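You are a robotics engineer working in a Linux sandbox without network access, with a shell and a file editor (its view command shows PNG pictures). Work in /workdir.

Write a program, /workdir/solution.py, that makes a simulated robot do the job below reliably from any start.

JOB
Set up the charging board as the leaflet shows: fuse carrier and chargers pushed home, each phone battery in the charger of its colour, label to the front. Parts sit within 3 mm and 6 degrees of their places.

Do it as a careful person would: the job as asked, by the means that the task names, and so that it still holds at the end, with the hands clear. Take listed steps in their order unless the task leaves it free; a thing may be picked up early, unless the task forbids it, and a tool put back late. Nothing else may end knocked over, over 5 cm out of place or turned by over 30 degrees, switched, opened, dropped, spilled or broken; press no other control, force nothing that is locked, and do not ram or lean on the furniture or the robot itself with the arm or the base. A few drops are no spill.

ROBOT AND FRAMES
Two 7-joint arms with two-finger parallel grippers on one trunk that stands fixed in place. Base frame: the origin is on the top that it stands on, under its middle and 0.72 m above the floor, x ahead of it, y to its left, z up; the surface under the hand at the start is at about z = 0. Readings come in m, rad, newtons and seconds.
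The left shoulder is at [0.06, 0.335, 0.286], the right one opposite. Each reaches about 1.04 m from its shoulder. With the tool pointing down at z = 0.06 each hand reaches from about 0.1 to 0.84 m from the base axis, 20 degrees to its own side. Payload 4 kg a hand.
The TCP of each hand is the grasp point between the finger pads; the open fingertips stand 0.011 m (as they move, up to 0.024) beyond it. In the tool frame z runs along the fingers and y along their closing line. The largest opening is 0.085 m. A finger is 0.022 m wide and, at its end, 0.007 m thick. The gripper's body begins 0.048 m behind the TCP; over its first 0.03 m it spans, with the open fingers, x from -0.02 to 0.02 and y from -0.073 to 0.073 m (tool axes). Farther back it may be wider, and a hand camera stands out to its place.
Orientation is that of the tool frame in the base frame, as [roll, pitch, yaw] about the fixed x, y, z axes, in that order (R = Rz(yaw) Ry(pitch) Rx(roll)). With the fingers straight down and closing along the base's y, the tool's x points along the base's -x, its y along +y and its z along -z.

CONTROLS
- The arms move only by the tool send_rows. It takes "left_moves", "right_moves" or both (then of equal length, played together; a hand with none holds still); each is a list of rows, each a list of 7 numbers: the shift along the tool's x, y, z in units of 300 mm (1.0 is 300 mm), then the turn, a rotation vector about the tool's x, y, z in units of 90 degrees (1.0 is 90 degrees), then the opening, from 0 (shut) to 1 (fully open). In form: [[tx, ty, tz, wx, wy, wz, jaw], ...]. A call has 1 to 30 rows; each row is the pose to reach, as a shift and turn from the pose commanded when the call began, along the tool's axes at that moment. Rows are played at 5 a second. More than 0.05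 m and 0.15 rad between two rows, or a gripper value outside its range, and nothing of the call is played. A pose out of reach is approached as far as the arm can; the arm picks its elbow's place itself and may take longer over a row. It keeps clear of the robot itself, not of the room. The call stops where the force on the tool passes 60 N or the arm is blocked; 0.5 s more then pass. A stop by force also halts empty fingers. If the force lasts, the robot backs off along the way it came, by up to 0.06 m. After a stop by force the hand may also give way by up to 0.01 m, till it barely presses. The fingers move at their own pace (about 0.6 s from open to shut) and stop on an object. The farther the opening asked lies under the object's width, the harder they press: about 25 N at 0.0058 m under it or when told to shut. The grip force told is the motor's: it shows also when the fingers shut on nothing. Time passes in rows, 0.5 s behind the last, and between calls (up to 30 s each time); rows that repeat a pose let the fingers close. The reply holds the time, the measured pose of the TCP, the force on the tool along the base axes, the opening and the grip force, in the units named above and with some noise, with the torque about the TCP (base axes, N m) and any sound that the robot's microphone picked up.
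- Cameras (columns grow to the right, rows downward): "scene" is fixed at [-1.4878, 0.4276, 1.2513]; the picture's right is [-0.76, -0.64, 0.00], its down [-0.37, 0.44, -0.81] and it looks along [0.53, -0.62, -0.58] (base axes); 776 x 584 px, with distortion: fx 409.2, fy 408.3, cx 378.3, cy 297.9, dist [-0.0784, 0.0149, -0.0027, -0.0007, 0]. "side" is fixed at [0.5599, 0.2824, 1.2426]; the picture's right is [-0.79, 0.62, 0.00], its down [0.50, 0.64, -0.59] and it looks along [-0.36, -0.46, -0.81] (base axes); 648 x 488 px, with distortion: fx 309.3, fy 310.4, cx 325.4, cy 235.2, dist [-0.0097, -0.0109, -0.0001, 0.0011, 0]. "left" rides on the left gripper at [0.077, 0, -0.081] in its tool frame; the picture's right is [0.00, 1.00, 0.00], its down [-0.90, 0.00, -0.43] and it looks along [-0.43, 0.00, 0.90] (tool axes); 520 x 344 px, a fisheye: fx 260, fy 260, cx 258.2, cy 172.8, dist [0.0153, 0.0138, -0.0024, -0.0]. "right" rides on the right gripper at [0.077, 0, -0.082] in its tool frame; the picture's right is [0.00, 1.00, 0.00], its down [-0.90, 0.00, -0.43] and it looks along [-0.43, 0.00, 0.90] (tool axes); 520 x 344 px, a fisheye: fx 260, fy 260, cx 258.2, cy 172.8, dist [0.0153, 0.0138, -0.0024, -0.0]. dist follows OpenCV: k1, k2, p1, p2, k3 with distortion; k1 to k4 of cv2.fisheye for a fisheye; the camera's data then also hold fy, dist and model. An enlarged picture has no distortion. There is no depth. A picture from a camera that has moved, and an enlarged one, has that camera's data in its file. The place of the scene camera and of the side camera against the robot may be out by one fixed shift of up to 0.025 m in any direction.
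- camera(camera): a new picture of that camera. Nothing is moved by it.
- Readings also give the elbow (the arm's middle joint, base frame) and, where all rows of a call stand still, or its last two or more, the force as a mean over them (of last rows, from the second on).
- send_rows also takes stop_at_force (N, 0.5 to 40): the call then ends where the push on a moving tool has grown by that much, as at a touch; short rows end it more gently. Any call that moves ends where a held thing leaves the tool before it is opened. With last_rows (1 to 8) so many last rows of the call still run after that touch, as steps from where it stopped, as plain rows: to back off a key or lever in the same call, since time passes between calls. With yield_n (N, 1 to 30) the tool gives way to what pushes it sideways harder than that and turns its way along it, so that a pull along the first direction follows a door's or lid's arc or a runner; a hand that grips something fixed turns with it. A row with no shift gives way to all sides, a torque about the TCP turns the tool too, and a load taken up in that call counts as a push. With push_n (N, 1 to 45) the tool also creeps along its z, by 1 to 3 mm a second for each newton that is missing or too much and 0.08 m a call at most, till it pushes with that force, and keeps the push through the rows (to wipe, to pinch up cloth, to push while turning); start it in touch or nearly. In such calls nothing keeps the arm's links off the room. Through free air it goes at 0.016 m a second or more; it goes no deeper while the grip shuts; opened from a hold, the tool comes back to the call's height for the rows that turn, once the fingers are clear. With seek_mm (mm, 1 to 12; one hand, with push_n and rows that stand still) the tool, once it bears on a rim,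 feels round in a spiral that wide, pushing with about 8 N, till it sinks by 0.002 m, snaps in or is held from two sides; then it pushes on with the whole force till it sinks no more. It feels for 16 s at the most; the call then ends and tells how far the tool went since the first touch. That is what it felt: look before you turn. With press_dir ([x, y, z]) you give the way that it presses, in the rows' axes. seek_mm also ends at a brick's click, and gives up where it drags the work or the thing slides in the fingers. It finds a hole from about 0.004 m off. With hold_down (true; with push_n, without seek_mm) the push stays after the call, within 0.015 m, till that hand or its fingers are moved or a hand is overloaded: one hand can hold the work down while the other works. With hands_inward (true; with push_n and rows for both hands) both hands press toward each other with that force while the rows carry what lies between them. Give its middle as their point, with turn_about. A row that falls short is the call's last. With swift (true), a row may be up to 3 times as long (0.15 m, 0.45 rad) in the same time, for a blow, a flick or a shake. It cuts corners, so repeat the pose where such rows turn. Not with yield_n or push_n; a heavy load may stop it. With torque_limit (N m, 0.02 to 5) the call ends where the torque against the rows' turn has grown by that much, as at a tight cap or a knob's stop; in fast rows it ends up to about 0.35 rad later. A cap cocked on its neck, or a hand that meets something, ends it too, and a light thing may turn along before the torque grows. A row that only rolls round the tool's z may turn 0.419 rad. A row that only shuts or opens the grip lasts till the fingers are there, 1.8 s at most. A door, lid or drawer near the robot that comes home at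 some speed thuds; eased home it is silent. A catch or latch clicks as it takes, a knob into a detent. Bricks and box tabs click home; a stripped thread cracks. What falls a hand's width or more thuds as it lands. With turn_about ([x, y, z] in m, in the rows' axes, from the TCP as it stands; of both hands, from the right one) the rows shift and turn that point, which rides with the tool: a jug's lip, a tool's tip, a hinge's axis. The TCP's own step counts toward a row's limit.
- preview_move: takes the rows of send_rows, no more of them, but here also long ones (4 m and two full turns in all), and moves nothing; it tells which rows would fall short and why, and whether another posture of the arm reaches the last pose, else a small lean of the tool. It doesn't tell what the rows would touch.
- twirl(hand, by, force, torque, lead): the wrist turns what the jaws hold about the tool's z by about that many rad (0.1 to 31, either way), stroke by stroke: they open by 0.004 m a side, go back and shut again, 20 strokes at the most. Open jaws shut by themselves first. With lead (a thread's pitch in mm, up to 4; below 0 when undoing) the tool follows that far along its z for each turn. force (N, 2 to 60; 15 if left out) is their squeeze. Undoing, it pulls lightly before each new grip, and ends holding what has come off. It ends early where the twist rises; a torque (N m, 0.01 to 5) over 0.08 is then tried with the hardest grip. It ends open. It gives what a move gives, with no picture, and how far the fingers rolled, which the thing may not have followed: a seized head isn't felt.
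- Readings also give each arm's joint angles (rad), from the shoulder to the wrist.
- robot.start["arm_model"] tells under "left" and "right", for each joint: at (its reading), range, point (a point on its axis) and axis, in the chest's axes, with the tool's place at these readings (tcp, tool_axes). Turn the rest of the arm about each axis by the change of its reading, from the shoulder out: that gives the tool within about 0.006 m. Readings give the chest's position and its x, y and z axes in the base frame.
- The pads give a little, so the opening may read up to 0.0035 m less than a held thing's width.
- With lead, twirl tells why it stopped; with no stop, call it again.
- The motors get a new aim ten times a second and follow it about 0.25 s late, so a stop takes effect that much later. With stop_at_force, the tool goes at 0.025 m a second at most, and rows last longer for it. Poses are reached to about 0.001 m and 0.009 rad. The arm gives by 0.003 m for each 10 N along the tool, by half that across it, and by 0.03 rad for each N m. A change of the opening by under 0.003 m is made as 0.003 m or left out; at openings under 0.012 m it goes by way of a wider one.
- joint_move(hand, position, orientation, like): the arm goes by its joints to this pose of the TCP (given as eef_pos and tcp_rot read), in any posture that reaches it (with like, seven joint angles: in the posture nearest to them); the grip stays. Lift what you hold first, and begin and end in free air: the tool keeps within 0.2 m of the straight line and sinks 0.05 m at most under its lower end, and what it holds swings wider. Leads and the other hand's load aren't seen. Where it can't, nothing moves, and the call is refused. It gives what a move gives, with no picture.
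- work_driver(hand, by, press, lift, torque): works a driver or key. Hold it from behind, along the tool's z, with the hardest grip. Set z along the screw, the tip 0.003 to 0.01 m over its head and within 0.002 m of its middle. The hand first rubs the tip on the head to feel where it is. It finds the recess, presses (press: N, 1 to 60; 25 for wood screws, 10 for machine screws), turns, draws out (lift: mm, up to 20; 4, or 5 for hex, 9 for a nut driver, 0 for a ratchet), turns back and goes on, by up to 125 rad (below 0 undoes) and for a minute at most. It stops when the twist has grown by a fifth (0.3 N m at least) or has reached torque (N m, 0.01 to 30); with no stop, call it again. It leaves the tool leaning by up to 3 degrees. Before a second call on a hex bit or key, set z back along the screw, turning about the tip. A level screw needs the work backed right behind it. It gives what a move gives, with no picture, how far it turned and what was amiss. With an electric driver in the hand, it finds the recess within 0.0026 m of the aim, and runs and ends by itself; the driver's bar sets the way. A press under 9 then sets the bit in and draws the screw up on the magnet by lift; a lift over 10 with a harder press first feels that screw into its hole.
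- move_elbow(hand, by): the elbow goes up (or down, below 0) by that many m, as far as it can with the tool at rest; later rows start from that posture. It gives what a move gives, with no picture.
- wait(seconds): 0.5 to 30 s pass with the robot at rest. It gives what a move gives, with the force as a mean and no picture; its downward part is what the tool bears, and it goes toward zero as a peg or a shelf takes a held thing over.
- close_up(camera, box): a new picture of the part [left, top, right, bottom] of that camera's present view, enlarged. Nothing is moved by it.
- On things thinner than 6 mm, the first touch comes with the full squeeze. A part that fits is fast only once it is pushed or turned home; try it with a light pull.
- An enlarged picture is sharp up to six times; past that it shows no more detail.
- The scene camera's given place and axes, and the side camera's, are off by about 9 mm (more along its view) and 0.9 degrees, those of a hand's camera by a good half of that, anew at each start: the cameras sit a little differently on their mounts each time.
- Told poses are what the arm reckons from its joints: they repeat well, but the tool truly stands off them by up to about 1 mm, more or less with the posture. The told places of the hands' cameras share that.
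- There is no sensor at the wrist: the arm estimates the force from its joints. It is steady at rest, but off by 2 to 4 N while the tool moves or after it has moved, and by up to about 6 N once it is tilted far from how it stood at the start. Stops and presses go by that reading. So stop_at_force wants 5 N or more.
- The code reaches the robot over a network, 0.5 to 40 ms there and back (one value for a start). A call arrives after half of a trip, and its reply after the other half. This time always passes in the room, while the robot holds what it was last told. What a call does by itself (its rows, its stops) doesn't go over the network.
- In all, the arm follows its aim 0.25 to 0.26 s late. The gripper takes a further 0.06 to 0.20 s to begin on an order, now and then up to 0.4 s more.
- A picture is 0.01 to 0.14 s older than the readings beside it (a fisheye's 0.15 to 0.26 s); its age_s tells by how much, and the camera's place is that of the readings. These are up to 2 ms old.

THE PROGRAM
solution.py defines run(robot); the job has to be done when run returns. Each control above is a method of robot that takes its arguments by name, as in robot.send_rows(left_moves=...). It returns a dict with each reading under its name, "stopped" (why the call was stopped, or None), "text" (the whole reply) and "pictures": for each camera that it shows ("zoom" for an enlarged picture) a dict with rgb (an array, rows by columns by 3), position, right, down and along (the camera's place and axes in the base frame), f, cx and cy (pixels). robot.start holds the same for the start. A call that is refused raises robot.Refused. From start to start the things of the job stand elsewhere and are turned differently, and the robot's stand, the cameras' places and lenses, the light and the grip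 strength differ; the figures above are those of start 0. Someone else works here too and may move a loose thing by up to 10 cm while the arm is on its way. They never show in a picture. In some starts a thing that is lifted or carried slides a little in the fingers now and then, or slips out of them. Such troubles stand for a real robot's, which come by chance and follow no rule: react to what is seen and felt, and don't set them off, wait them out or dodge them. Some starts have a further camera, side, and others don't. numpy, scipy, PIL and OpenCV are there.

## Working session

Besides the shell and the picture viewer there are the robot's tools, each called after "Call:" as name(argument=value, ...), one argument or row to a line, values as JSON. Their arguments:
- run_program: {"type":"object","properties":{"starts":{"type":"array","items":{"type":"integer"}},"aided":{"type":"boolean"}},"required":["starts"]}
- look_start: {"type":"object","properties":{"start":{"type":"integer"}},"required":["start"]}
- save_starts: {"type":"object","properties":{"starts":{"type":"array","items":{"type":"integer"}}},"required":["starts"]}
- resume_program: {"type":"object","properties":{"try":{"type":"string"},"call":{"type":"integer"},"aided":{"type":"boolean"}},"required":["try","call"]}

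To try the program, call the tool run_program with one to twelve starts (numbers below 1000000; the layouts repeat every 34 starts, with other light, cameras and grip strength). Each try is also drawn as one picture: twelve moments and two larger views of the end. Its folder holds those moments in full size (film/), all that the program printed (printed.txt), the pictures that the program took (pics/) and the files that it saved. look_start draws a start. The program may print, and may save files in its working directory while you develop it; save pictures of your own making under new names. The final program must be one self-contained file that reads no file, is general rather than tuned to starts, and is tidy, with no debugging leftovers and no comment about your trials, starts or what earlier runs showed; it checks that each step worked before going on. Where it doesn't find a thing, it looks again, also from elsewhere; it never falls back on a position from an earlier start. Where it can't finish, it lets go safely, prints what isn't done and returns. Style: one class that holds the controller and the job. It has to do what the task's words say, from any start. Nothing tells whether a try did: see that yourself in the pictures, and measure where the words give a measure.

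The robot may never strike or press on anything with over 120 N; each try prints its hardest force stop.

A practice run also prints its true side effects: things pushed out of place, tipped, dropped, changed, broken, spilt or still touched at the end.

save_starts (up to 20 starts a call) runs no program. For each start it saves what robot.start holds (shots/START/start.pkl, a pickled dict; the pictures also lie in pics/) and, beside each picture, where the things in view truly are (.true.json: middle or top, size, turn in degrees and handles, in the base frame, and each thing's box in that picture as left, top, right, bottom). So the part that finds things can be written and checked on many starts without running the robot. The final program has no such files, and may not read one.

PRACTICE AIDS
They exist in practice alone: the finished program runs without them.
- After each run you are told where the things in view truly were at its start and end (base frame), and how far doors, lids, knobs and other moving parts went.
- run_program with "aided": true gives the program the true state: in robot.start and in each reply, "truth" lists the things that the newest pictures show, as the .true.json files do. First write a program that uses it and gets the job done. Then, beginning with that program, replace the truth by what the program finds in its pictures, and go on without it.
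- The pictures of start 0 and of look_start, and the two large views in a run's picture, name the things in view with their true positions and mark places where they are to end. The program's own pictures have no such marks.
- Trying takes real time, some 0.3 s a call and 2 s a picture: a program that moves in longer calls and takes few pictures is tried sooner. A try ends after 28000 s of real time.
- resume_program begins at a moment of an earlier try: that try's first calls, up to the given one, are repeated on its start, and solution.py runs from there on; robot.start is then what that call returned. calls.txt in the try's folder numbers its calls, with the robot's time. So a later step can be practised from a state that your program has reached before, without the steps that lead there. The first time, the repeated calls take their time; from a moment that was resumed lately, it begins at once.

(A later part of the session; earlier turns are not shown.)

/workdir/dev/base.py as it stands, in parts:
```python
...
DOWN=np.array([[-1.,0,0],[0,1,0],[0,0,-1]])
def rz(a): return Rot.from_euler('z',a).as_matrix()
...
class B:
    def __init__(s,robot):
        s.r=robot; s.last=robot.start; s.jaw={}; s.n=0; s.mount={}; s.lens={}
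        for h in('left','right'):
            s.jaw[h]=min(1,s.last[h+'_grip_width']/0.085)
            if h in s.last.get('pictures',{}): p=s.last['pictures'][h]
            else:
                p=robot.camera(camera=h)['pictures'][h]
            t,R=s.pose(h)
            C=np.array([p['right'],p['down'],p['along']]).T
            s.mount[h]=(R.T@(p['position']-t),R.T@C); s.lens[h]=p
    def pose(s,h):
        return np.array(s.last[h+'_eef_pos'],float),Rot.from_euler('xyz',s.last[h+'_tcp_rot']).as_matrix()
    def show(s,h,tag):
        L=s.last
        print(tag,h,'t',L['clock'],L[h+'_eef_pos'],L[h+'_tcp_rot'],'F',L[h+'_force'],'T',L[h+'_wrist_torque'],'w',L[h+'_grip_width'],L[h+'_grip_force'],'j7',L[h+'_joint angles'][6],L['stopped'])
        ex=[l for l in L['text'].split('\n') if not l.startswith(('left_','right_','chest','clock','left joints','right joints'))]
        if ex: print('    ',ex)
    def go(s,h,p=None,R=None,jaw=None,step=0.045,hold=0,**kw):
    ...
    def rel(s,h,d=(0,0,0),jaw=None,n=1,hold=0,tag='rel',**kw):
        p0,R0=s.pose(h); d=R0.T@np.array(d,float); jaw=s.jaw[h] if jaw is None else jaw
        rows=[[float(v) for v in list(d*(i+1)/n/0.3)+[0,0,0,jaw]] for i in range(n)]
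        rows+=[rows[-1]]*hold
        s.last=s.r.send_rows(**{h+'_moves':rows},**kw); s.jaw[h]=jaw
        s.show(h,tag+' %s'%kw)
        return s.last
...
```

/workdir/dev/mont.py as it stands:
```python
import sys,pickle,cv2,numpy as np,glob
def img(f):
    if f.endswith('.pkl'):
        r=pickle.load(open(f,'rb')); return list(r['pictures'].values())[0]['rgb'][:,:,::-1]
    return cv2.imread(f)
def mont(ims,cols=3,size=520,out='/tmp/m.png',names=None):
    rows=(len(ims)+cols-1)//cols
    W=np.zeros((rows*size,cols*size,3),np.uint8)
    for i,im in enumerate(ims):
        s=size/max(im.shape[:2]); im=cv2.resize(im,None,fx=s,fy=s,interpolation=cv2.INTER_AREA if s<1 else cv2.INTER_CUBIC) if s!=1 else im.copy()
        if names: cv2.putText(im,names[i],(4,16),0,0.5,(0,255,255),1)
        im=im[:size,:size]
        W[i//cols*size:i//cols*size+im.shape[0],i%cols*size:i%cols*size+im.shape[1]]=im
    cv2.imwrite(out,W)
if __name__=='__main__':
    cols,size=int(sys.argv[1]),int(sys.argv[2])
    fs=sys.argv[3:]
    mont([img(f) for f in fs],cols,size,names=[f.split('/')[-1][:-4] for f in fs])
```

```bash
cd /workdir/runs/009_start20; grep -v '^ *\["stopped' printed.txt | cut -c1-260 | head -52; python3 ../../dev/mont.py 4 450 home.pkl home2.pkl fpre.pkl fheld.pkl fhover.pkl fhome.pkl bheld.pkl bhover.pkl bhome.pkl
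```

```text
   TRUTH yellow charger [0.459, 0.056, 0.076] -90.0 0 [0.046, 0.105]
rel {'push_n': 10} left t 48.0 [0.4602, 0.0559, 0.0927] [-3.141, -0.003, -3.138] F [-1.7, 3.1, 9.3] T [0.02, -0.06, 0.09] w 0.046 40.2 j7 2.183 None
rel {'push_n': 15} left t 49.7 [0.4602, 0.056, 0.0912] [-3.141, -0.003, -3.138] F [-2.6, 3.6, 13.7] T [0.07, 0.06, 0.11] w 0.046 40.6 j7 2.183 None
rel {'push_n': 20} left t 51.5 [0.4601, 0.0559, 0.0873] [3.14, 0.0, -3.138] F [-5.5, 6.2, 20.0] T [0.01, -0.07, 0.13] w 0.046 40.2 j7 2.175 None
     ['heard: snap']
rel {'push_n': 25} left t 53.2 [0.4601, 0.0559, 0.0873] [3.14, 0.002, -3.14] F [-6.6, 7.1, 24.1] T [0.03, -0.07, 0.12] w 0.046 39.9 j7 2.175 None
rel {'push_n': 30} left t 54.9 [0.4601, 0.0559, 0.0872] [3.14, 0.002, -3.14] F [-8.0, 8.1, 29.7] T [0.14, 0.0, 0.14] w 0.046 40.0 j7 2.175 None
rel {'push_n': 35} left t 56.7 [0.4602, 0.0558, 0.0868] [3.14, 0.002, -3.14] F [-9.2, 9.3, 33.5] T [-0.01, -0.03, 0.13] w 0.046 40.0 j7 2.175 None
   TRUTH yellow charger [0.459, 0.056, 0.068] -90.0 0 [0.039, 0.098]
rel {'stop_at_force': 6} left t 58.7 [0.4603, 0.0558, 0.0869] [3.14, 0.002, -3.14] F [-5.3, 7.9, 23.8] T [-0.08, 0.01, 0.08] w 0.046 39.7 j7 2.173 None
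rel {'push_n': 30} left t 60.5 [0.4603, 0.0557, 0.0864] [3.14, 0.002, -3.14] F [-6.7, 8.7, 29.3] T [0.14, 0.07, 0.19] w 0.046 39.7 j7 2.173 None
rel {} left t 61.8 [0.4601, 0.0558, 0.086] [3.14, 0.002, -3.14] F [-1.1, 2.0, 0.6] T [-0.16, -0.11, 0.12] w 0.056 0.1 j7 2.171 None
rel {} left t 63.0 [0.46, 0.0567, 0.1514] [-3.138, -0.004, -3.138] F [-1.0, 1.1, -0.2] T [-0.13, -0.1, 0.04] w 0.056 0.0 j7 2.225 None
   TRUTH yellow charger [0.459, 0.056, 0.069] -90.0 0 [0.039, 0.098]
go [0.35 0.25 0.25] left t 64.8 [0.3492, 0.2494, 0.2496] [3.142, 0.005, -3.141] F [-1.5, -0.9, -0.3] T [0.24, -0.12, -0.13] w 0.056 0.1 j7 2.806 None
go [ 0.44 -0.36  0.12] right t 69.9 [0.4403, -0.3605, 0.1207] [-3.14, -0.004, 1.573] F [-0.3, 0.5, -1.2] T [0.01, -0.06, -0.03] w 0.0424 0.1 j7 0.944 None
go [ 0.44 -0.36  0.12] right t 72.9 [0.4401, -0.3594, 0.1194] [-3.14, 0.003, 3.142] F [-1.0, 3.5, -0.6] T [-0.71, -0.31, -0.07] w 0.0424 0.1 j7 2.234 None
go [ 0.44  -0.36   0.058] right t 74.2 [0.4393, -0.3595, 0.0578] [-3.138, 0.0, -3.142] F [-1.2, 0.9, -0.6] T [-0.06, -0.3, -0.1] w 0.0424 0.1 j7 2.138 None
go [ 0.44  -0.36   0.058] right t 75.0 [0.4403, -0.361, 0.0584] [-3.138, 0.0, 3.14] F [-1.2, 1.8, -0.1] T [-0.19, -0.24, -0.09] w 0.0424 0.2 j7 2.143 None
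rel {} right t 76.7 [0.4402, -0.3609, 0.0582] [-3.138, 0.0, 3.14] F [-1.2, 2.0, -0.4] T [-0.21, -0.23, -0.11] w 0.022 39.5 j7 2.143 None
rel {} right t 78.2 [0.4407, -0.3604, 0.0886] [-3.14, 0.0, 3.14] F [-1.7, 1.5, -1.6] T [-0.13, -0.41, -0.26] w 0.022 39.4 j7 2.187 None
go [ 0.46  -0.196  0.14 ] right t 79.7 [0.4591, -0.1957, 0.1407] [3.138, -0.002, 3.14] F [-1.3, 1.2, 0.3] T [-0.05, -0.2, -0.08] w 0.022 39.8 j7 1.958 None
go [ 0.46  -0.196  0.108] right t 80.5 [0.4601, -0.1963, 0.1074] [-3.14, 0.002, -3.136] F [-1.4, 1.0, 0.1] T [-0.11, -0.27, -0.06] w 0.022 39.7 j7 1.92 None
go [ 0.46  -0.196  0.108] right t 81.3 [0.4609, -0.1961, 0.1082] [3.14, 0.002, 3.136] F [-1.3, 1.6, 0.6] T [-0.25, -0.21, 0.01] w 0.022 39.9 j7 1.916 None
rel {'stop_at_force': 8} right t 83.0 [0.4602, -0.1962, 0.093] [3.14, 0.002, 3.136] F [-2.5, 2.5, -6.1] T [-0.11, -0.59, 0.01] w 0.022 40.0 j7 1.897 stopped in row 6 (right hand): the force on the tool changed by as much as was asked; the commanded pose now li
   TRUTH fuse carrier [0.46, -0.196, 0.064] -90.0 0 [0.048, 0.08]
rel {'push_n': 25, 'seek_mm': 4} right t 85.3 [0.4603, -0.1963, 0.0899] [3.14, -0.002, 3.138] F [-3.0, 0.8, -0.2] T [-0.11, -0.32, -0.08] w 0.022 39.4 j7 1.899 stopped in row 1 (right hand): it sank and bears again, or is held from two sides; the commanded pos
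     ['the right tool went since the first touch: [0.0001, 0.0, -0.0015]', 'heard: snap', 'stopped in row 1 (right hand): it sank and bears again, or is held from two sides; the commanded pose is now the measured one']
   TRUTH fuse carrier [0.46, -0.196, 0.061] -90.0 0 [0.045, 0.077]
rel {'push_n': 30} right t 87.1 [0.4606, -0.1963, 0.0893] [-3.14, 0.0, 3.138] F [-8.7, -3.3, 28.3] T [-0.22, -0.17, -0.06] w 0.022 40.0 j7 1.897 None
rel {} right t 88.9 [0.4606, -0.1963, 0.0898] [-3.14, 0.0, 3.138] F [-1.4, 1.3, -1.5] T [-0.13, -0.34, -0.08] w 0.0336 0.0 j7 1.899 None
rel {} right t 90.0 [0.4604, -0.1965, 0.1257] [-3.14, 0.0, 3.138] F [-1.0, 1.9, -0.8] T [-0.23, -0.28, -0.12] w 0.0336 0.1 j7 1.951 None
   TRUTH fuse carrier [0.46, -0.196, 0.061] -90.0 0 [0.045, 0.077]
go [ 0.322 -0.195  0.14 ] right t 91.7 [0.3219, -0.1953, 0.1409] [3.136, -0.004, 3.138] F [-0.8, 0.7, -0.4] T [-0.1, -0.3, -0.11] w 0.0468 0.1 j7 1.702 None
go [ 0.322 -0.195  0.067] right t 93.1 [0.3216, -0.1943, 0.0665] [-3.138, -0.004, -3.138] F [0.4, 1.3, 0.8] T [-0.15, -0.02, -0.22] w 0.0468 0.0 j7 1.504 None
go [ 0.322 -0.195  0.067] right t 93.9 [0.3232, -0.1953, 0.0674] [3.14, 0.005, -3.138] F [-1.7, 1.5, 1.3] T [-0.19, -0.35, -0.23] w 0.0468 0.0 j7 1.503 None
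rel {} right t 95.3 [0.3227, -0.1954, 0.0677] [3.14, 0.005, -3.138] F [-1.5, 1.6, 1.4] T [-0.21, -0.26, -0.16] w 0.034 40.1 j7 1.503 None
rel {} right t 96.9 [0.3226, -0.1953, 0.0978] [3.14, 0.005, -3.138] F [-1.9, 2.0, -2.2] T [-0.24, -0.5, -0.19] w 0.034 39.1 j7 1.597 None
go [ 0.322 -0.195  0.18 ] right t 97.8 [0.3218, -0.1948, 0.1797] [-3.138, -0.002, 3.136] F [-1.3, 0.3, 0.6] T [-0.06, -0.22, -0.07] w 0.034 40.0 j7 1.78 None
go [0.471 0.056 0.18 ] right t 99.9 [0.4714, 0.0561, 0.1808] [3.14, 0.002, -3.14] F [-2.2, 2.1, 0.1] T [-0.24, -0.45, -0.06] w 0.034 40.1 j7 1.836 None
go [0.471 0.056 0.158] right t 100.7 [0.47, 0.056, 0.1579] [3.14, 0.0, -3.14] F [-2.6, 0.9, -1.4] T [-0.08, -0.47, -0.09] w 0.034 39.7 j7 1.815 None
go [0.471 0.056 0.158] right t 101.4 [0.4714, 0.0564, 0.1579] [3.14, 0.0, -3.14] F [-3.7, 0.3, -1.0] T [-0.05, -0.66, -0.14] w 0.034 39.7 j7 1.819 None
rel {'stop_at_force': 8} right t 102.5 [0.4718, 0.0566, 0.1538] [3.138, 0.0, 3.141] F [-1.2, -0.1, 0.7] T [-0.12, -0.33, -0.21] w 0.034 39.9 j7 1.817 stopped in row 3 (right hand): the force on the tool changed by as much as was asked; the commanded pose now l
   TRUTH yellow phone battery [0.471, 0.056, 0.125] -90.0 0 [0.098, 0.151]
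   TRUTH yellow charger [0.459, 0.056, 0.069] -90.0 0 [0.039, 0.098]
rel {'push_n': 15, 'seek_mm': 4} right t 108.2 [0.4684, 0.0565, 0.1399] [3.138, -0.005, -3.138] F [-2.1, 1.0, 0.6] T [-0.07, -0.25, -0.28] w 0.034 39.6 j7 1.81 stopped in row 1 (right hand): it sank and bears again, or is held from two sides; the commanded pos
     ['the right tool went since the first touch: [-0.0032, 0.0002, -0.0139]', 'stopped in row 1 (right hand): it sank and bears again, or is held from two sides; the commanded pose is now the measured one']
   TRUTH yellow phone battery [0.468, 0.056, 0.111] -90.0 1 [0.084, 0.137]
   TRUTH yellow charger [0.459, 0.056, 0.069] -90.0 0 [0.039, 0.098]
rel {'push_n': 25} right t 110.0 [0.4686, 0.0567, 0.1393] [3.14, -0.001, -3.136] F [-5.9, -4.9, 24.4] T [-0.33, -0.05, -0.22] w 0.034 40.0 j7 1.81 None
rel {} right t 111.8 [0.4682, 0.0565, 0.1398] [3.138, -0.005, -3.138] F [-1.6, 0.6, -1.9] T [0.11, -0.18, -0.3] w 0.0468 0.1 j7 1.812 None
rel {} right t 113.1 [0.468, 0.0569, 0.1847] [3.138, -0.005, -3.138] F [-0.8, 1.3, 0.1] T [-0.17, -0.27, -0.07] w 0.0468 0.1 j7 1.85 None
```

View /tmp/m.png

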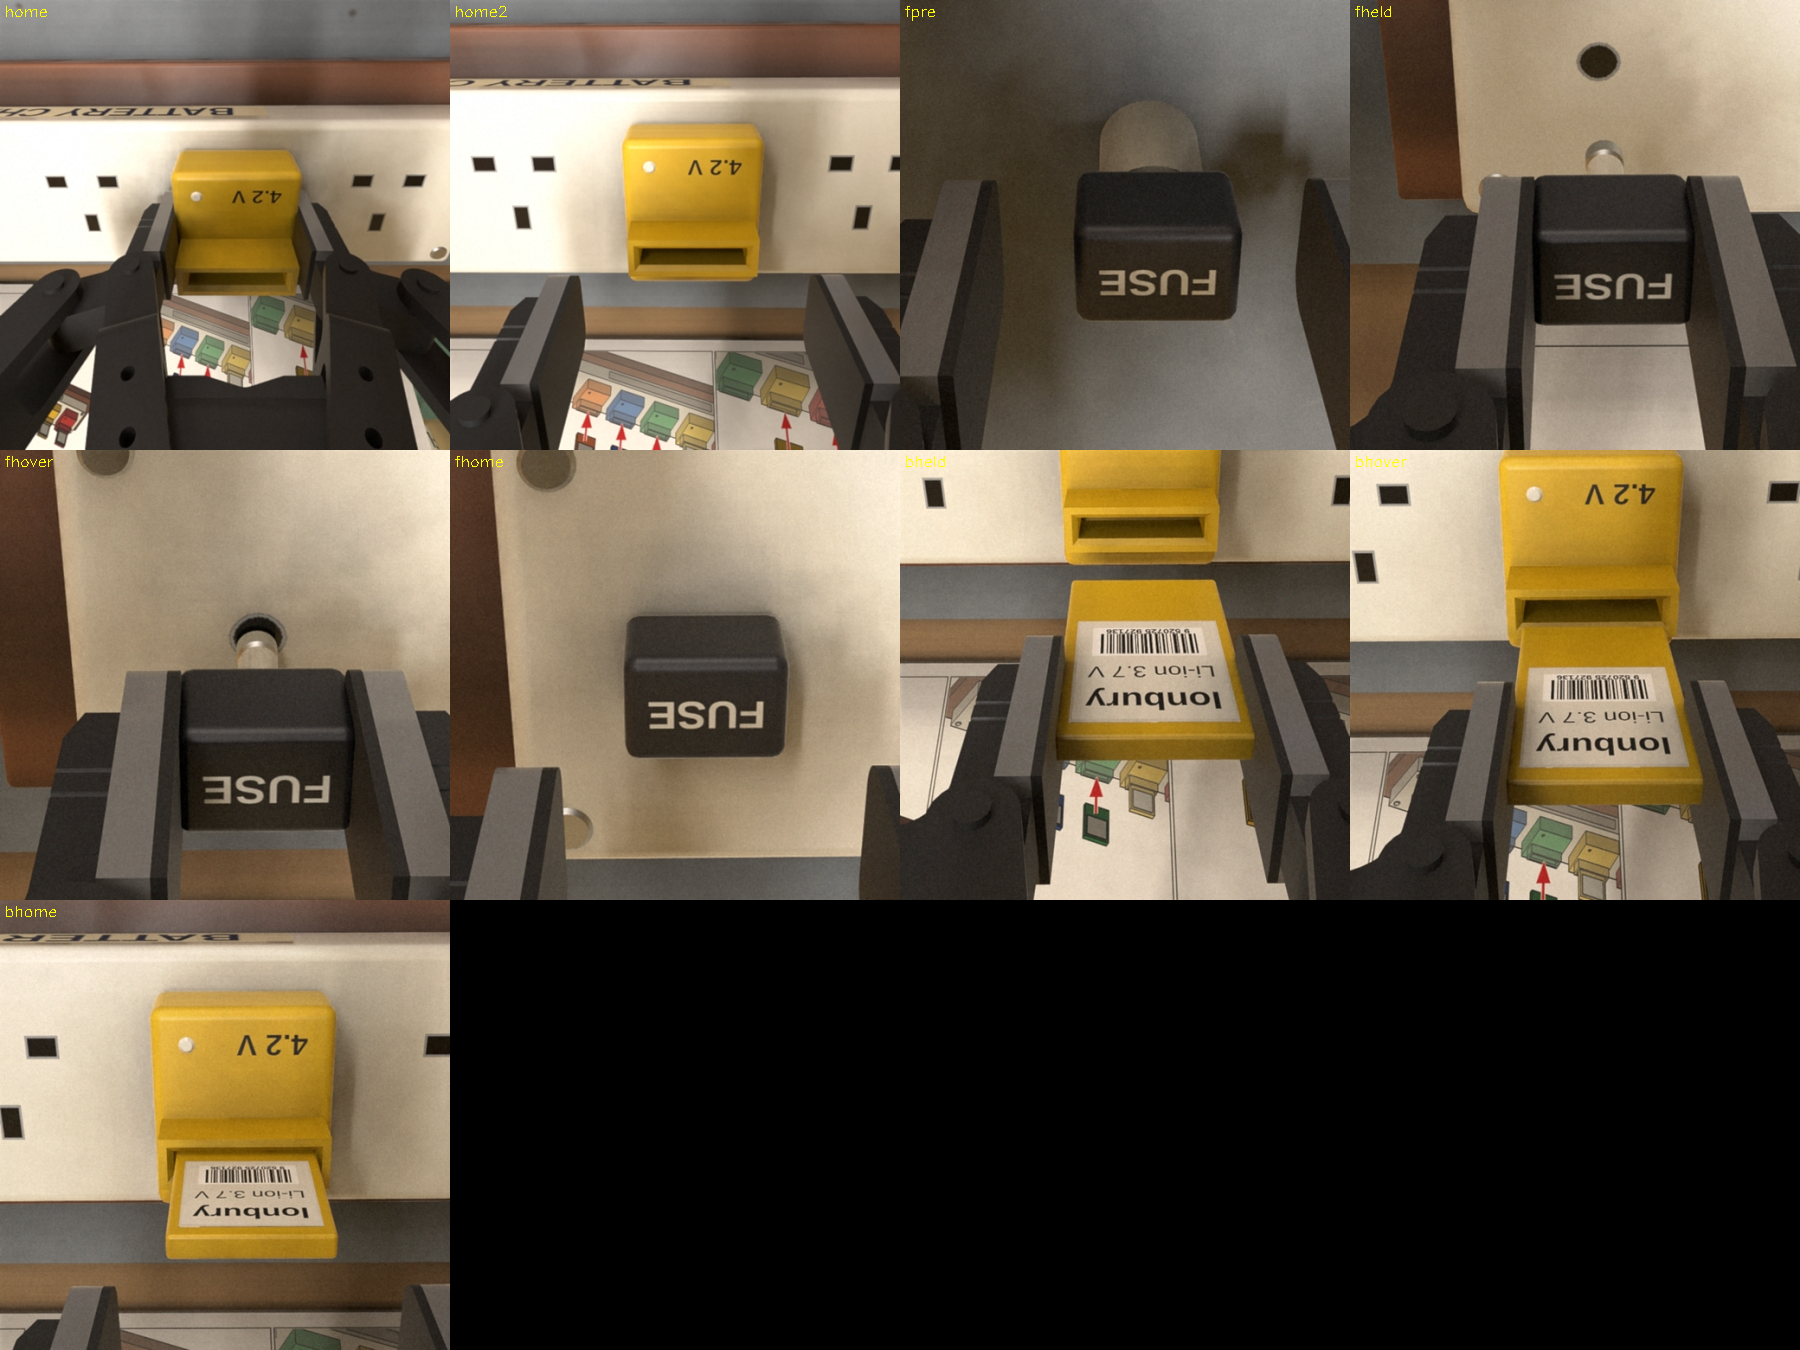

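```bash
cd /workdir; cat dev/base.py > solution.py; cat >> solution.py <<'E'
class A(B):
    def show(s,h,tag):
        L=s.last
        T={t['name']:t for t in L['truth']}
        ch=[]
        for k,t in T.items():
            if 'centre' not in t: continue
            o=s.T.get(k)
            if o and k!=s.cur and (np.linalg.norm(np.subtract(t['centre'],o['centre']))>0.0025 or abs(t['yaw']-o['yaw'])>3): ch.append((k,o['centre'],t['centre'],t['yaw'],t['tilt']))
            s.T[k]=t
        t=T.get(s.cur)
        ex=[l for l in L['text'].split('\n') if not l.startswith(('left_','right_','chest','clock','left joints','right joints'))]
        print(L['clock'],tag[:28],h[0],L[h+'_eef_pos'],'Fz',L[h+'_force'][2],'w',L[h+'_grip_width'],L[h+'_grip_force'],s.cur,t and (np.round((np.array(t['centre'])-L[h+'_eef_pos'])*1000).tolist(),t['yaw'],t['tilt']),[e[:60] for e in ex] or '',('CHANGED %s'%ch) if ch else '')
    def see(s,h):
        r=s.r.camera(camera=h); s.last={**s.last,**r}; s.show(h,'see')
def run(robot):
    b=A(robot); b.T={t['name']:t for t in robot.start['truth']}; b.cur=None
    order=['red','yellow','green','blue','orange']
    jobs=[('right','fuse carrier',0.028,0.42,-0.196,0,0.061)]
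    jobs+=[('left',c+' charger',0.019,0.68,0.122-0.066*order.index(c),0,0.069) for c in ['yellow','red','orange','blue','green']]
    jobs+=[('right',c+' phone battery',0.028,0.55,0.122-0.066*order.index(c),0.008,0.111) for c in ['yellow','red','orange','blue','green']]
    last=None
    for h,name,dz,jaw,y,dx,z in jobs:
        if last and last!=h: b.go(last,[0.36,0.3 if last=='left' else -0.33,0.25],DOWN)
        last=h; b.cur=name
        for attempt in range(2):
            t=b.T[name]; c=np.array(t['centre'])
            b.go(h,[c[0],c[1],0.2],DOWN,jaw=jaw)
            b.see(h)
            t=b.T[name]; c=np.array(t['centre'])
            if t['tilt']>20 and 'fuse' not in name: print('TIPPED',t); break
            a=np.radians(t['yaw']+90)
            if 'fuse' in name: a=(a+np.pi/2)%np.pi-np.pi/2
            if h=='left': a=(a+0.5)%(2*np.pi)-0.5
            else: a=-((-a+0.5)%(2*np.pi)-0.5)
            R=rz(a)@DOWN
            lying=t['tilt']>45
            g=c+[0,0,0.019 if lying else dz]
            b.go(h,g+[0,0,0.06],R); b.go(h,g,R,step=0.02)
            b.rel(h,jaw=0)
            b.rel(h,[0,0,0.03],n=3)
            b.go(h,[c[0],c[1],0.19],R)
            if lying:
                b.go(h,[0.5,-0.33,0.19],DOWN); b.go(h,[0.5,-0.33,0.04],DOWN); b.rel(h,jaw=jaw); b.rel(h,[0,0,0.15],n=4); break
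            b.go(h,[0.4595+dx,y,0.19],DOWN)
            b.see(h)
            if b.last[h+'_grip_width']<0.004: print('DROPPED',b.T[name]); continue
            off=np.array(b.T[name]['centre'])-b.last[h+'_eef_pos']
            g=np.array([0.4595+dx,y,z])-off
            b.go(h,g+[0,0,0.028],DOWN); b.go(h,g+[0,0,0.028],DOWN)
            b.rel(h,[0,0,-0.03],n=3,stop_at_force=8)
            b.rel(h,push_n=28 if dx==0 else 10,seek_mm=4)
            b.rel(h,jaw=jaw-0.03)
            b.rel(h,[0,0,0.19-g[2]],n=3)
            break
E
```

```text
(no output)
```

Call:
run_program(
  starts=[1,2,5,8,9,17,21,22,23,24,25,26],
  aided=true,
)

```text
start 1: the program crashed; ended at 20 s after 17 calls; force stops 0; side effects: cb charger yellow is still touched; picture: runs/010_start1/film.png
truly, at the start (base frame, m): red phone battery middle [0.322, -0.351, 0.039], turned -90.0 degrees; yellow phone battery middle [0.322, -0.195, 0.039], turned -90.0 degrees; green phone battery middle [0.322, -0.403, 0.039], turned -90.0 degrees; blue phone battery middle [0.322, -0.247, 0.039], turned -90.0 degrees; orange phone battery middle [0.322, -0.299, 0.039], turned -90.0 degrees; fuse carrier middle [0.462, -0.358, 0.02], turned -22.0 degrees; red charger middle [0.322, 0.195, 0.044], turned -90.0 degrees; yellow charger middle [0.322, 0.055, 0.044], turned -90.0 degrees; green charger middle [0.322, 0.335, 0.044], turned -90.0 degrees; blue charger middle [0.322, 0.125, 0.044], turned -90.0 degrees; orange charger middle [0.322, 0.265, 0.044], turned -90.0 degrees; charging strip middle [0.458, -0.03, 0.037], turned -90.0 degrees; grey work mat middle [0.38, -0.03, 0.019], turned -90.0 degrees; glue tube middle [0.63, 0.25, 0.042], turned -90.0 degrees; charging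 leaflet middle [0.674, -0.041, 0.133], turned -90.0 degrees; paste jar middle [0.63, 0.34, 0.036], turned -90.0 degrees
truly, at the end (base frame, m): red phone battery middle [0.322, -0.351, 0.039], turned -90.0 degrees; yellow phone battery middle [0.322, -0.195, 0.039], turned -90.0 degrees; green phone battery middle [0.322, -0.403, 0.039], turned -90.0 degrees; blue phone battery middle [0.322, -0.247, 0.039], turned -90.0 degrees; orange phone battery middle [0.322, -0.299, 0.039], turned -90.0 degrees; fuse carrier middle [0.462, -0.358, 0.02], turned -22.0 degrees; red charger middle [0.322, 0.195, 0.044], turned -90.0 degrees; yellow charger middle [0.322, 0.055, 0.044], turned -90.0 degrees; green charger middle [0.322, 0.335, 0.044], turned -90.0 degrees; blue charger middle [0.322, 0.125, 0.044], turned -90.0 degrees; orange charger middle [0.322, 0.265, 0.044], turned -90.0 degrees; grey work mat middle [0.38, -0.03, 0.019], turned -90.0 degrees; charging strip middle [0.458, -0.03, 0.037], turned -90.0 degrees; charging leaflet middle [0.674, -0.041, 0.133], turned -90.0 degrees; glue tube middle [0.63, 0.25, 0.042], turned -90.0 degrees; blue cloth middle [0.273, 0.469, 0.021], its own corners [[0.346, 0.557, 0.001], [0.238, 0.537, 0.001], [0.216, 0.378, 0.001], [0.391, 0.474, 0.015]], 22% lying open
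.0], -22.0, 90) ['right hand out of reach, approached as far as the arm can: r'] 
4.9 go [ 0.462 -0.358  0.039] r [0.4591, -0.358, 0.0879] Fz -2.0 w 0.0357 0.0 fuse carrier ([3.0, 0.0, -68.0], -22.0, 90) ['right hand out of reach, approached as far as the arm can: r'] 
6.0 rel {} r [0.4591, -0.358, 0.0879] Fz -2.0 w 0.0 29.9 fuse carrier ([3.0, 0.0, -68.0], -22.0, 90)  
7.1 rel {} r [0.4591, -0.3576, 0.118] Fz -3.4 w 0.0 30.5 fuse carrier ([3.0, -0.0, -98.0], -22.0, 90)  
7.8 go [ 0.462 -0.358  0.19 ] r [0.4584, -0.3563, 0.1421] Fz -2.0 w 0.0 30.1 fuse carrier ([4.0, -2.0, -122.0], -22.0, 90) ['right hand out of reach, approached as far as the arm can: r'] 
10.1 go [ 0.5  -0.33  0.19] r [0.501, -0.3297, 0.1896] Fz -0.9 w 0.0 29.7 fuse carrier ([-39.0, -28.0, -170.0], -22.0, 90)  
11.6 go [ 0.5  -0.33  0.04] r [0.4984, -0.3302, 0.0397] Fz -2.2 w 0.0 29.7 fuse carrier ([-36.0, -28.0, -20.0], -22.0, 90)  
12.5 rel {} r [0.4984, -0.3303, 0.0398] Fz -2.2 w 0.036 0.1 fuse carrier ([-36.0, -28.0, -20.0], -22.0, 90)  
13.8 rel {} r [0.4992, -0.3313, 0.1906] Fz -1.2 w 0.036 0.1 fuse carrier ([-37.0, -27.0, -171.0], -22.0, 90)  
15.1 go [ 0.36 -0.33  0.25] r [0.3599, -0.3303, 0.2508] Fz -0.9 w 0.036 0.0 fuse carrier ([102.0, -28.0, -231.0], -22.0, 90)  
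16.5 go [0.322 0.055 0.2  ] l [0.321, 0.0554, 0.1997] Fz -0.4 w 0.0585 0.1 yellow charger ([1.0, -0.0, -156.0], -90.0, 0)  
16.5 see l [0.321, 0.0554, 0.1997] Fz -0.4 w 0.0585 0.1 yellow charger ([1.0, -0.0, -156.0], -90.0, 0) ['taken'] 
17.5 go [0.322 0.055 0.123] l [0.3226, 0.0551, 0.1233] Fz 0.2 w 0.0585 0.0 yellow charger ([-1.0, -0.0, -79.0], -90.0, 0)  
18.8 go [0.322 0.055 0.063] l [0.322, 0.055, 0.0628] Fz 1.0 w 0.0585 0.1 yellow charger ([0.0, 0.0, -19.0], -90.0, 0)  
Traceback (most recent call last):
  File "solution.py", line 112, in run
    b.rel(h,jaw=0)
    ~~~~~^^^^^^^^^
  File "solution.py", line 67, in rel
    s.show(h,tag+' %s'%kw)
    ~~~~~~^^^^^^^^^^^^^^^^
  File "solution.py", line 81, in show
    if o and k!=s.cur and (np.linalg.norm(np.subtract(t['centre'],o['centre']))>0.0025 or abs(t['yaw']-o['yaw'])>3): ch.append((k,o['centre'],t['centre'],t['yaw'],t['tilt']))
                                                                                              ~^^^^^^^
KeyError: 'yaw'

start 2: the program crashed; ended at 47 s after 32 calls; force stops 0; side effects: none; picture: runs/010_start2/film.png
truly, at the start (base frame, m): red phone battery middle [0.322, -0.351, 0.039], turned -90.0 degrees; yellow phone battery middle [0.322, -0.195, 0.039], turned -90.0 degrees; green phone battery middle [0.322, -0.403, 0.039], turned -90.0 degrees; blue phone battery middle [0.322, -0.247, 0.039], turned -90.0 degrees; orange phone battery middle [0.322, -0.299, 0.039], turned -90.0 degrees; fuse carrier middle [0.44, -0.36, 0.03], turned -90.0 degrees; red charger middle [0.322, 0.195, 0.044], turned -90.0 degrees; yellow charger middle [0.322, 0.055, 0.044], turned -90.0 degrees; green charger middle [0.322, 0.335, 0.044], turned -90.0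 degrees; blue charger middle [0.322, 0.125, 0.044], turned -90.0 degrees; orange charger middle [0.322, 0.265, 0.044], turned -90.0 degrees; charging strip middle [0.458, -0.03, 0.037], turned -90.0 degrees; grey work mat middle [0.38, -0.03, 0.019], turned -90.0 degrees; charging leaflet middle [0.674, -0.067, 0.133], turned -89.0 degrees; glue tube middle [0.63, 0.25, 0.042], turned -90.0 degrees; paste jar middle [0.63, 0.34, 0.036], turned -90.0 degrees
truly, at the end (base frame, m): red phone battery middle [0.322, -0.351, 0.039], turned -90.0 degrees; yellow phone battery middle [0.322, -0.195, 0.039], turned -90.0 degrees; green phone battery middle [0.322, -0.403, 0.039], turned -90.0 degrees; blue phone battery middle [0.322, -0.247, 0.039], turned -90.0 degrees; orange phone battery middle [0.322, -0.299, 0.039], turned -90.0 degrees; fuse carrier middle [0.46, -0.196, 0.061], turned -89.0 degrees; red charger middle [0.322, 0.195, 0.044], turned -90.0 degrees; yellow charger middle [0.458, 0.056, 0.069], turned -90.0 degrees; green charger middle [0.322, 0.335, 0.044], turned -90.0 degrees; blue charger middle [0.322, 0.125, 0.044], turned -90.0 degrees; orange charger middle [0.322, 0.265, 0.044], turned -90.0 degrees; grey work mat middle [0.38, -0.03, 0.019], turned -90.0 degrees; charging strip middle [0.456, -0.03, 0.037], turned -90.0 degrees; blue cloth middle [0.273, 0.469, 0.021], its own corners [[0.346, 0.557, 0.001], [0.238, 0.537, 0.001], [0.216, 0.378, 0.001], [0.391, 0.474, 0.015]], 22% lying open; glue tube middle [0.63, 0.25, 0.042], turned -90.0 degrees; paste jar middle [0.63, 0.34, 0.036], turned -90.0 degrees
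3 0.1 yellow charger ([-1.0, -1.0, -79.0], -90.0, 0)  
23.0 go [0.322 0.055 0.063] l [0.3214, 0.0544, 0.0641] Fz 0.5 w 0.0583 0.1 yellow charger ([1.0, 1.0, -20.0], -90.0, 0)  
25.4 rel {} l [0.3213, 0.054, 0.0642] Fz 5.0 w 0.046 29.9 yellow charger ([1.0, 0.0, -20.0], -90.0, 0)  
26.5 rel {} l [0.3208, 0.0544, 0.0933] Fz -1.6 w 0.046 29.1 yellow charger ([1.0, -0.0, -20.0], -90.0, 0)  
27.6 go [0.322 0.055 0.19 ] l [0.3218, 0.0553, 0.1901] Fz -1.3 w 0.046 29.2 yellow charger ([1.0, -0.0, -20.0], -90.0, 0)  
29.7 go [0.4595 0.056  0.19  ] l [0.4591, 0.0552, 0.1906] Fz -1.0 w 0.046 29.7 yellow charger ([1.0, -0.0, -21.0], -90.0, 0)  
29.7 see l [0.4591, 0.0552, 0.1906] Fz -1.0 w 0.046 29.7 yellow charger ([1.0, -0.0, -21.0], -90.0, 0) ['taken'] 
30.6 go [0.4586 0.0562 0.1176] l [0.4585, 0.0564, 0.1174] Fz 1.5 w 0.046 29.9 yellow charger ([2.0, -0.0, -20.0], -90.0, 0)  
31.3 go [0.4586 0.0562 0.1176] l [0.4581, 0.0562, 0.1171] Fz 1.3 w 0.046 29.6 yellow charger ([1.0, -0.0, -20.0], -90.0, 0)  
33.1 rel {'stop_at_force': 8} l [0.4587, 0.0558, 0.0947] Fz -6.0 w 0.046 29.7 yellow charger ([1.0, 0.0, -21.0], -90.0, 0) ['stopped in row 3 (left hand): the force on the tool changed '] 
43.0 rel {'push_n': 28, 'seek_mm' l [0.4567, 0.0563, 0.0889] Fz -0.3 w 0.046 29.3 yellow charger ([1.0, -0.0, -20.0], -90.0, 0) ['the left tool went since the first touch: [-0.0022, 0.0007, ', 'heard: snap', 'stopped in row 1 (left hand): it sank and bears again, or is'] 
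44.0 rel {} l [0.4568, 0.0563, 0.0877] Fz -0.6 w 0.0548 0.2 yellow charger ([1.0, -0.0, -19.0], -90.0, 0)  
45.8 rel {} l [0.458, 0.0568, 0.1878] Fz -1.0 w 0.0548 0.0 yellow charger ([0.0, -1.0, -119.0], -90.0, 0)  
Traceback (most recent call last):
  File "solution.py", line 100, in run
    b.go(h,[c[0],c[1],0.2],DOWN,jaw=jaw)
    ~~~~^^^^^^^^^^^^^^^^^^^^^^^^^^^^^^^^
  File "solution.py", line 42, in go
    s.show(h,'go %s'%np.round(p,4))
    ~~~~~~^^^^^^^^^^^^^^^^^^^^^^^^^
  File "solution.py", line 81, in show
    if o and k!=s.cur and (np.linalg.norm(np.subtract(t['centre'],o['centre']))>0.0025 or abs(t['yaw']-o['yaw'])>3): ch.append((k,o['centre'],t['centre'],t['yaw'],t['tilt']))
                                                                                              ~^^^^^^^
KeyError: 'yaw'

start 5: the program crashed; ended at 51 s after 33 calls; force stops 0; side effects: none; picture: runs/010_start5/film.png
truly, at the start (base frame, m): red phone battery middle [0.322, -0.351, 0.039], turned -90.0 degrees; yellow phone battery middle [0.322, -0.195, 0.039], turned -90.0 degrees; green phone battery middle [0.322, -0.403, 0.039], turned -90.0 degrees; blue phone battery middle [0.322, -0.247, 0.039], turned -90.0 degrees; orange phone battery middle [0.322, -0.299, 0.039], turned -90.0 degrees; fuse carrier middle [0.44, -0.36, 0.03], turned -90.0 degrees; red charger middle [0.322, 0.195, 0.044], turned -90.0 degrees; yellow charger middle [0.316, 0.035, 0.044], turned -84.0 degrees; green charger middle [0.322, 0.335, 0.044], turned -90.0 degrees; blue charger middle [0.322, 0.125, 0.044], turned -90.0 degrees; orange charger middle [0.322, 0.265, 0.044], turned -90.0 degrees; charging strip middle [0.458, -0.03, 0.037], turned -90.0 degrees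; charging leaflet middle [0.668, -0.039, 0.133], turned -88.0 degrees; grey work mat middle [0.38, -0.03, 0.019], turned -90.0 degrees; glue tube middle [0.63, 0.25, 0.042], turned -90.0 degrees
truly, at the end (base frame, m): red phone battery middle [0.322, -0.351, 0.039], turned -90.0 degrees; yellow phone battery middle [0.322, -0.195, 0.039], turned -90.0 degrees; green phone battery middle [0.322, -0.403, 0.039], turned -90.0 degrees; blue phone battery middle [0.322, -0.247, 0.039], turned -90.0 degrees; orange phone battery middle [0.322, -0.299, 0.039], turned -90.0 degrees; fuse carrier middle [0.457, -0.196, 0.066], turned -90.0 degrees; red charger middle [0.322, 0.195, 0.044], turned -90.0 degrees; yellow charger middle [0.459, 0.055, 0.069], turned -90.0 degrees; green charger middle [0.322, 0.335, 0.044], turned -90.0 degrees; blue charger middle [0.322, 0.125, 0.044], turned -90.0 degrees; orange charger middle [0.322, 0.265, 0.044], turned -90.0 degrees; grey work mat middle [0.38, -0.03, 0.019], turned -90.0 degrees; charging strip middle [0.457, -0.03, 0.037], turned -90.0 degrees; blue cloth middle [0.273, 0.469, 0.021], its own corners [[0.346, 0.557, 0.001], [0.238, 0.537, 0.001], [0.216, 0.378, 0.001], [0.391, 0.474, 0.015]], 22% lying open; glue tube middle [0.63, 0.25, 0.042], turned -90.0 degrees; paste jar middle [0.63, 0.34, 0.036], turned -90.0 degrees
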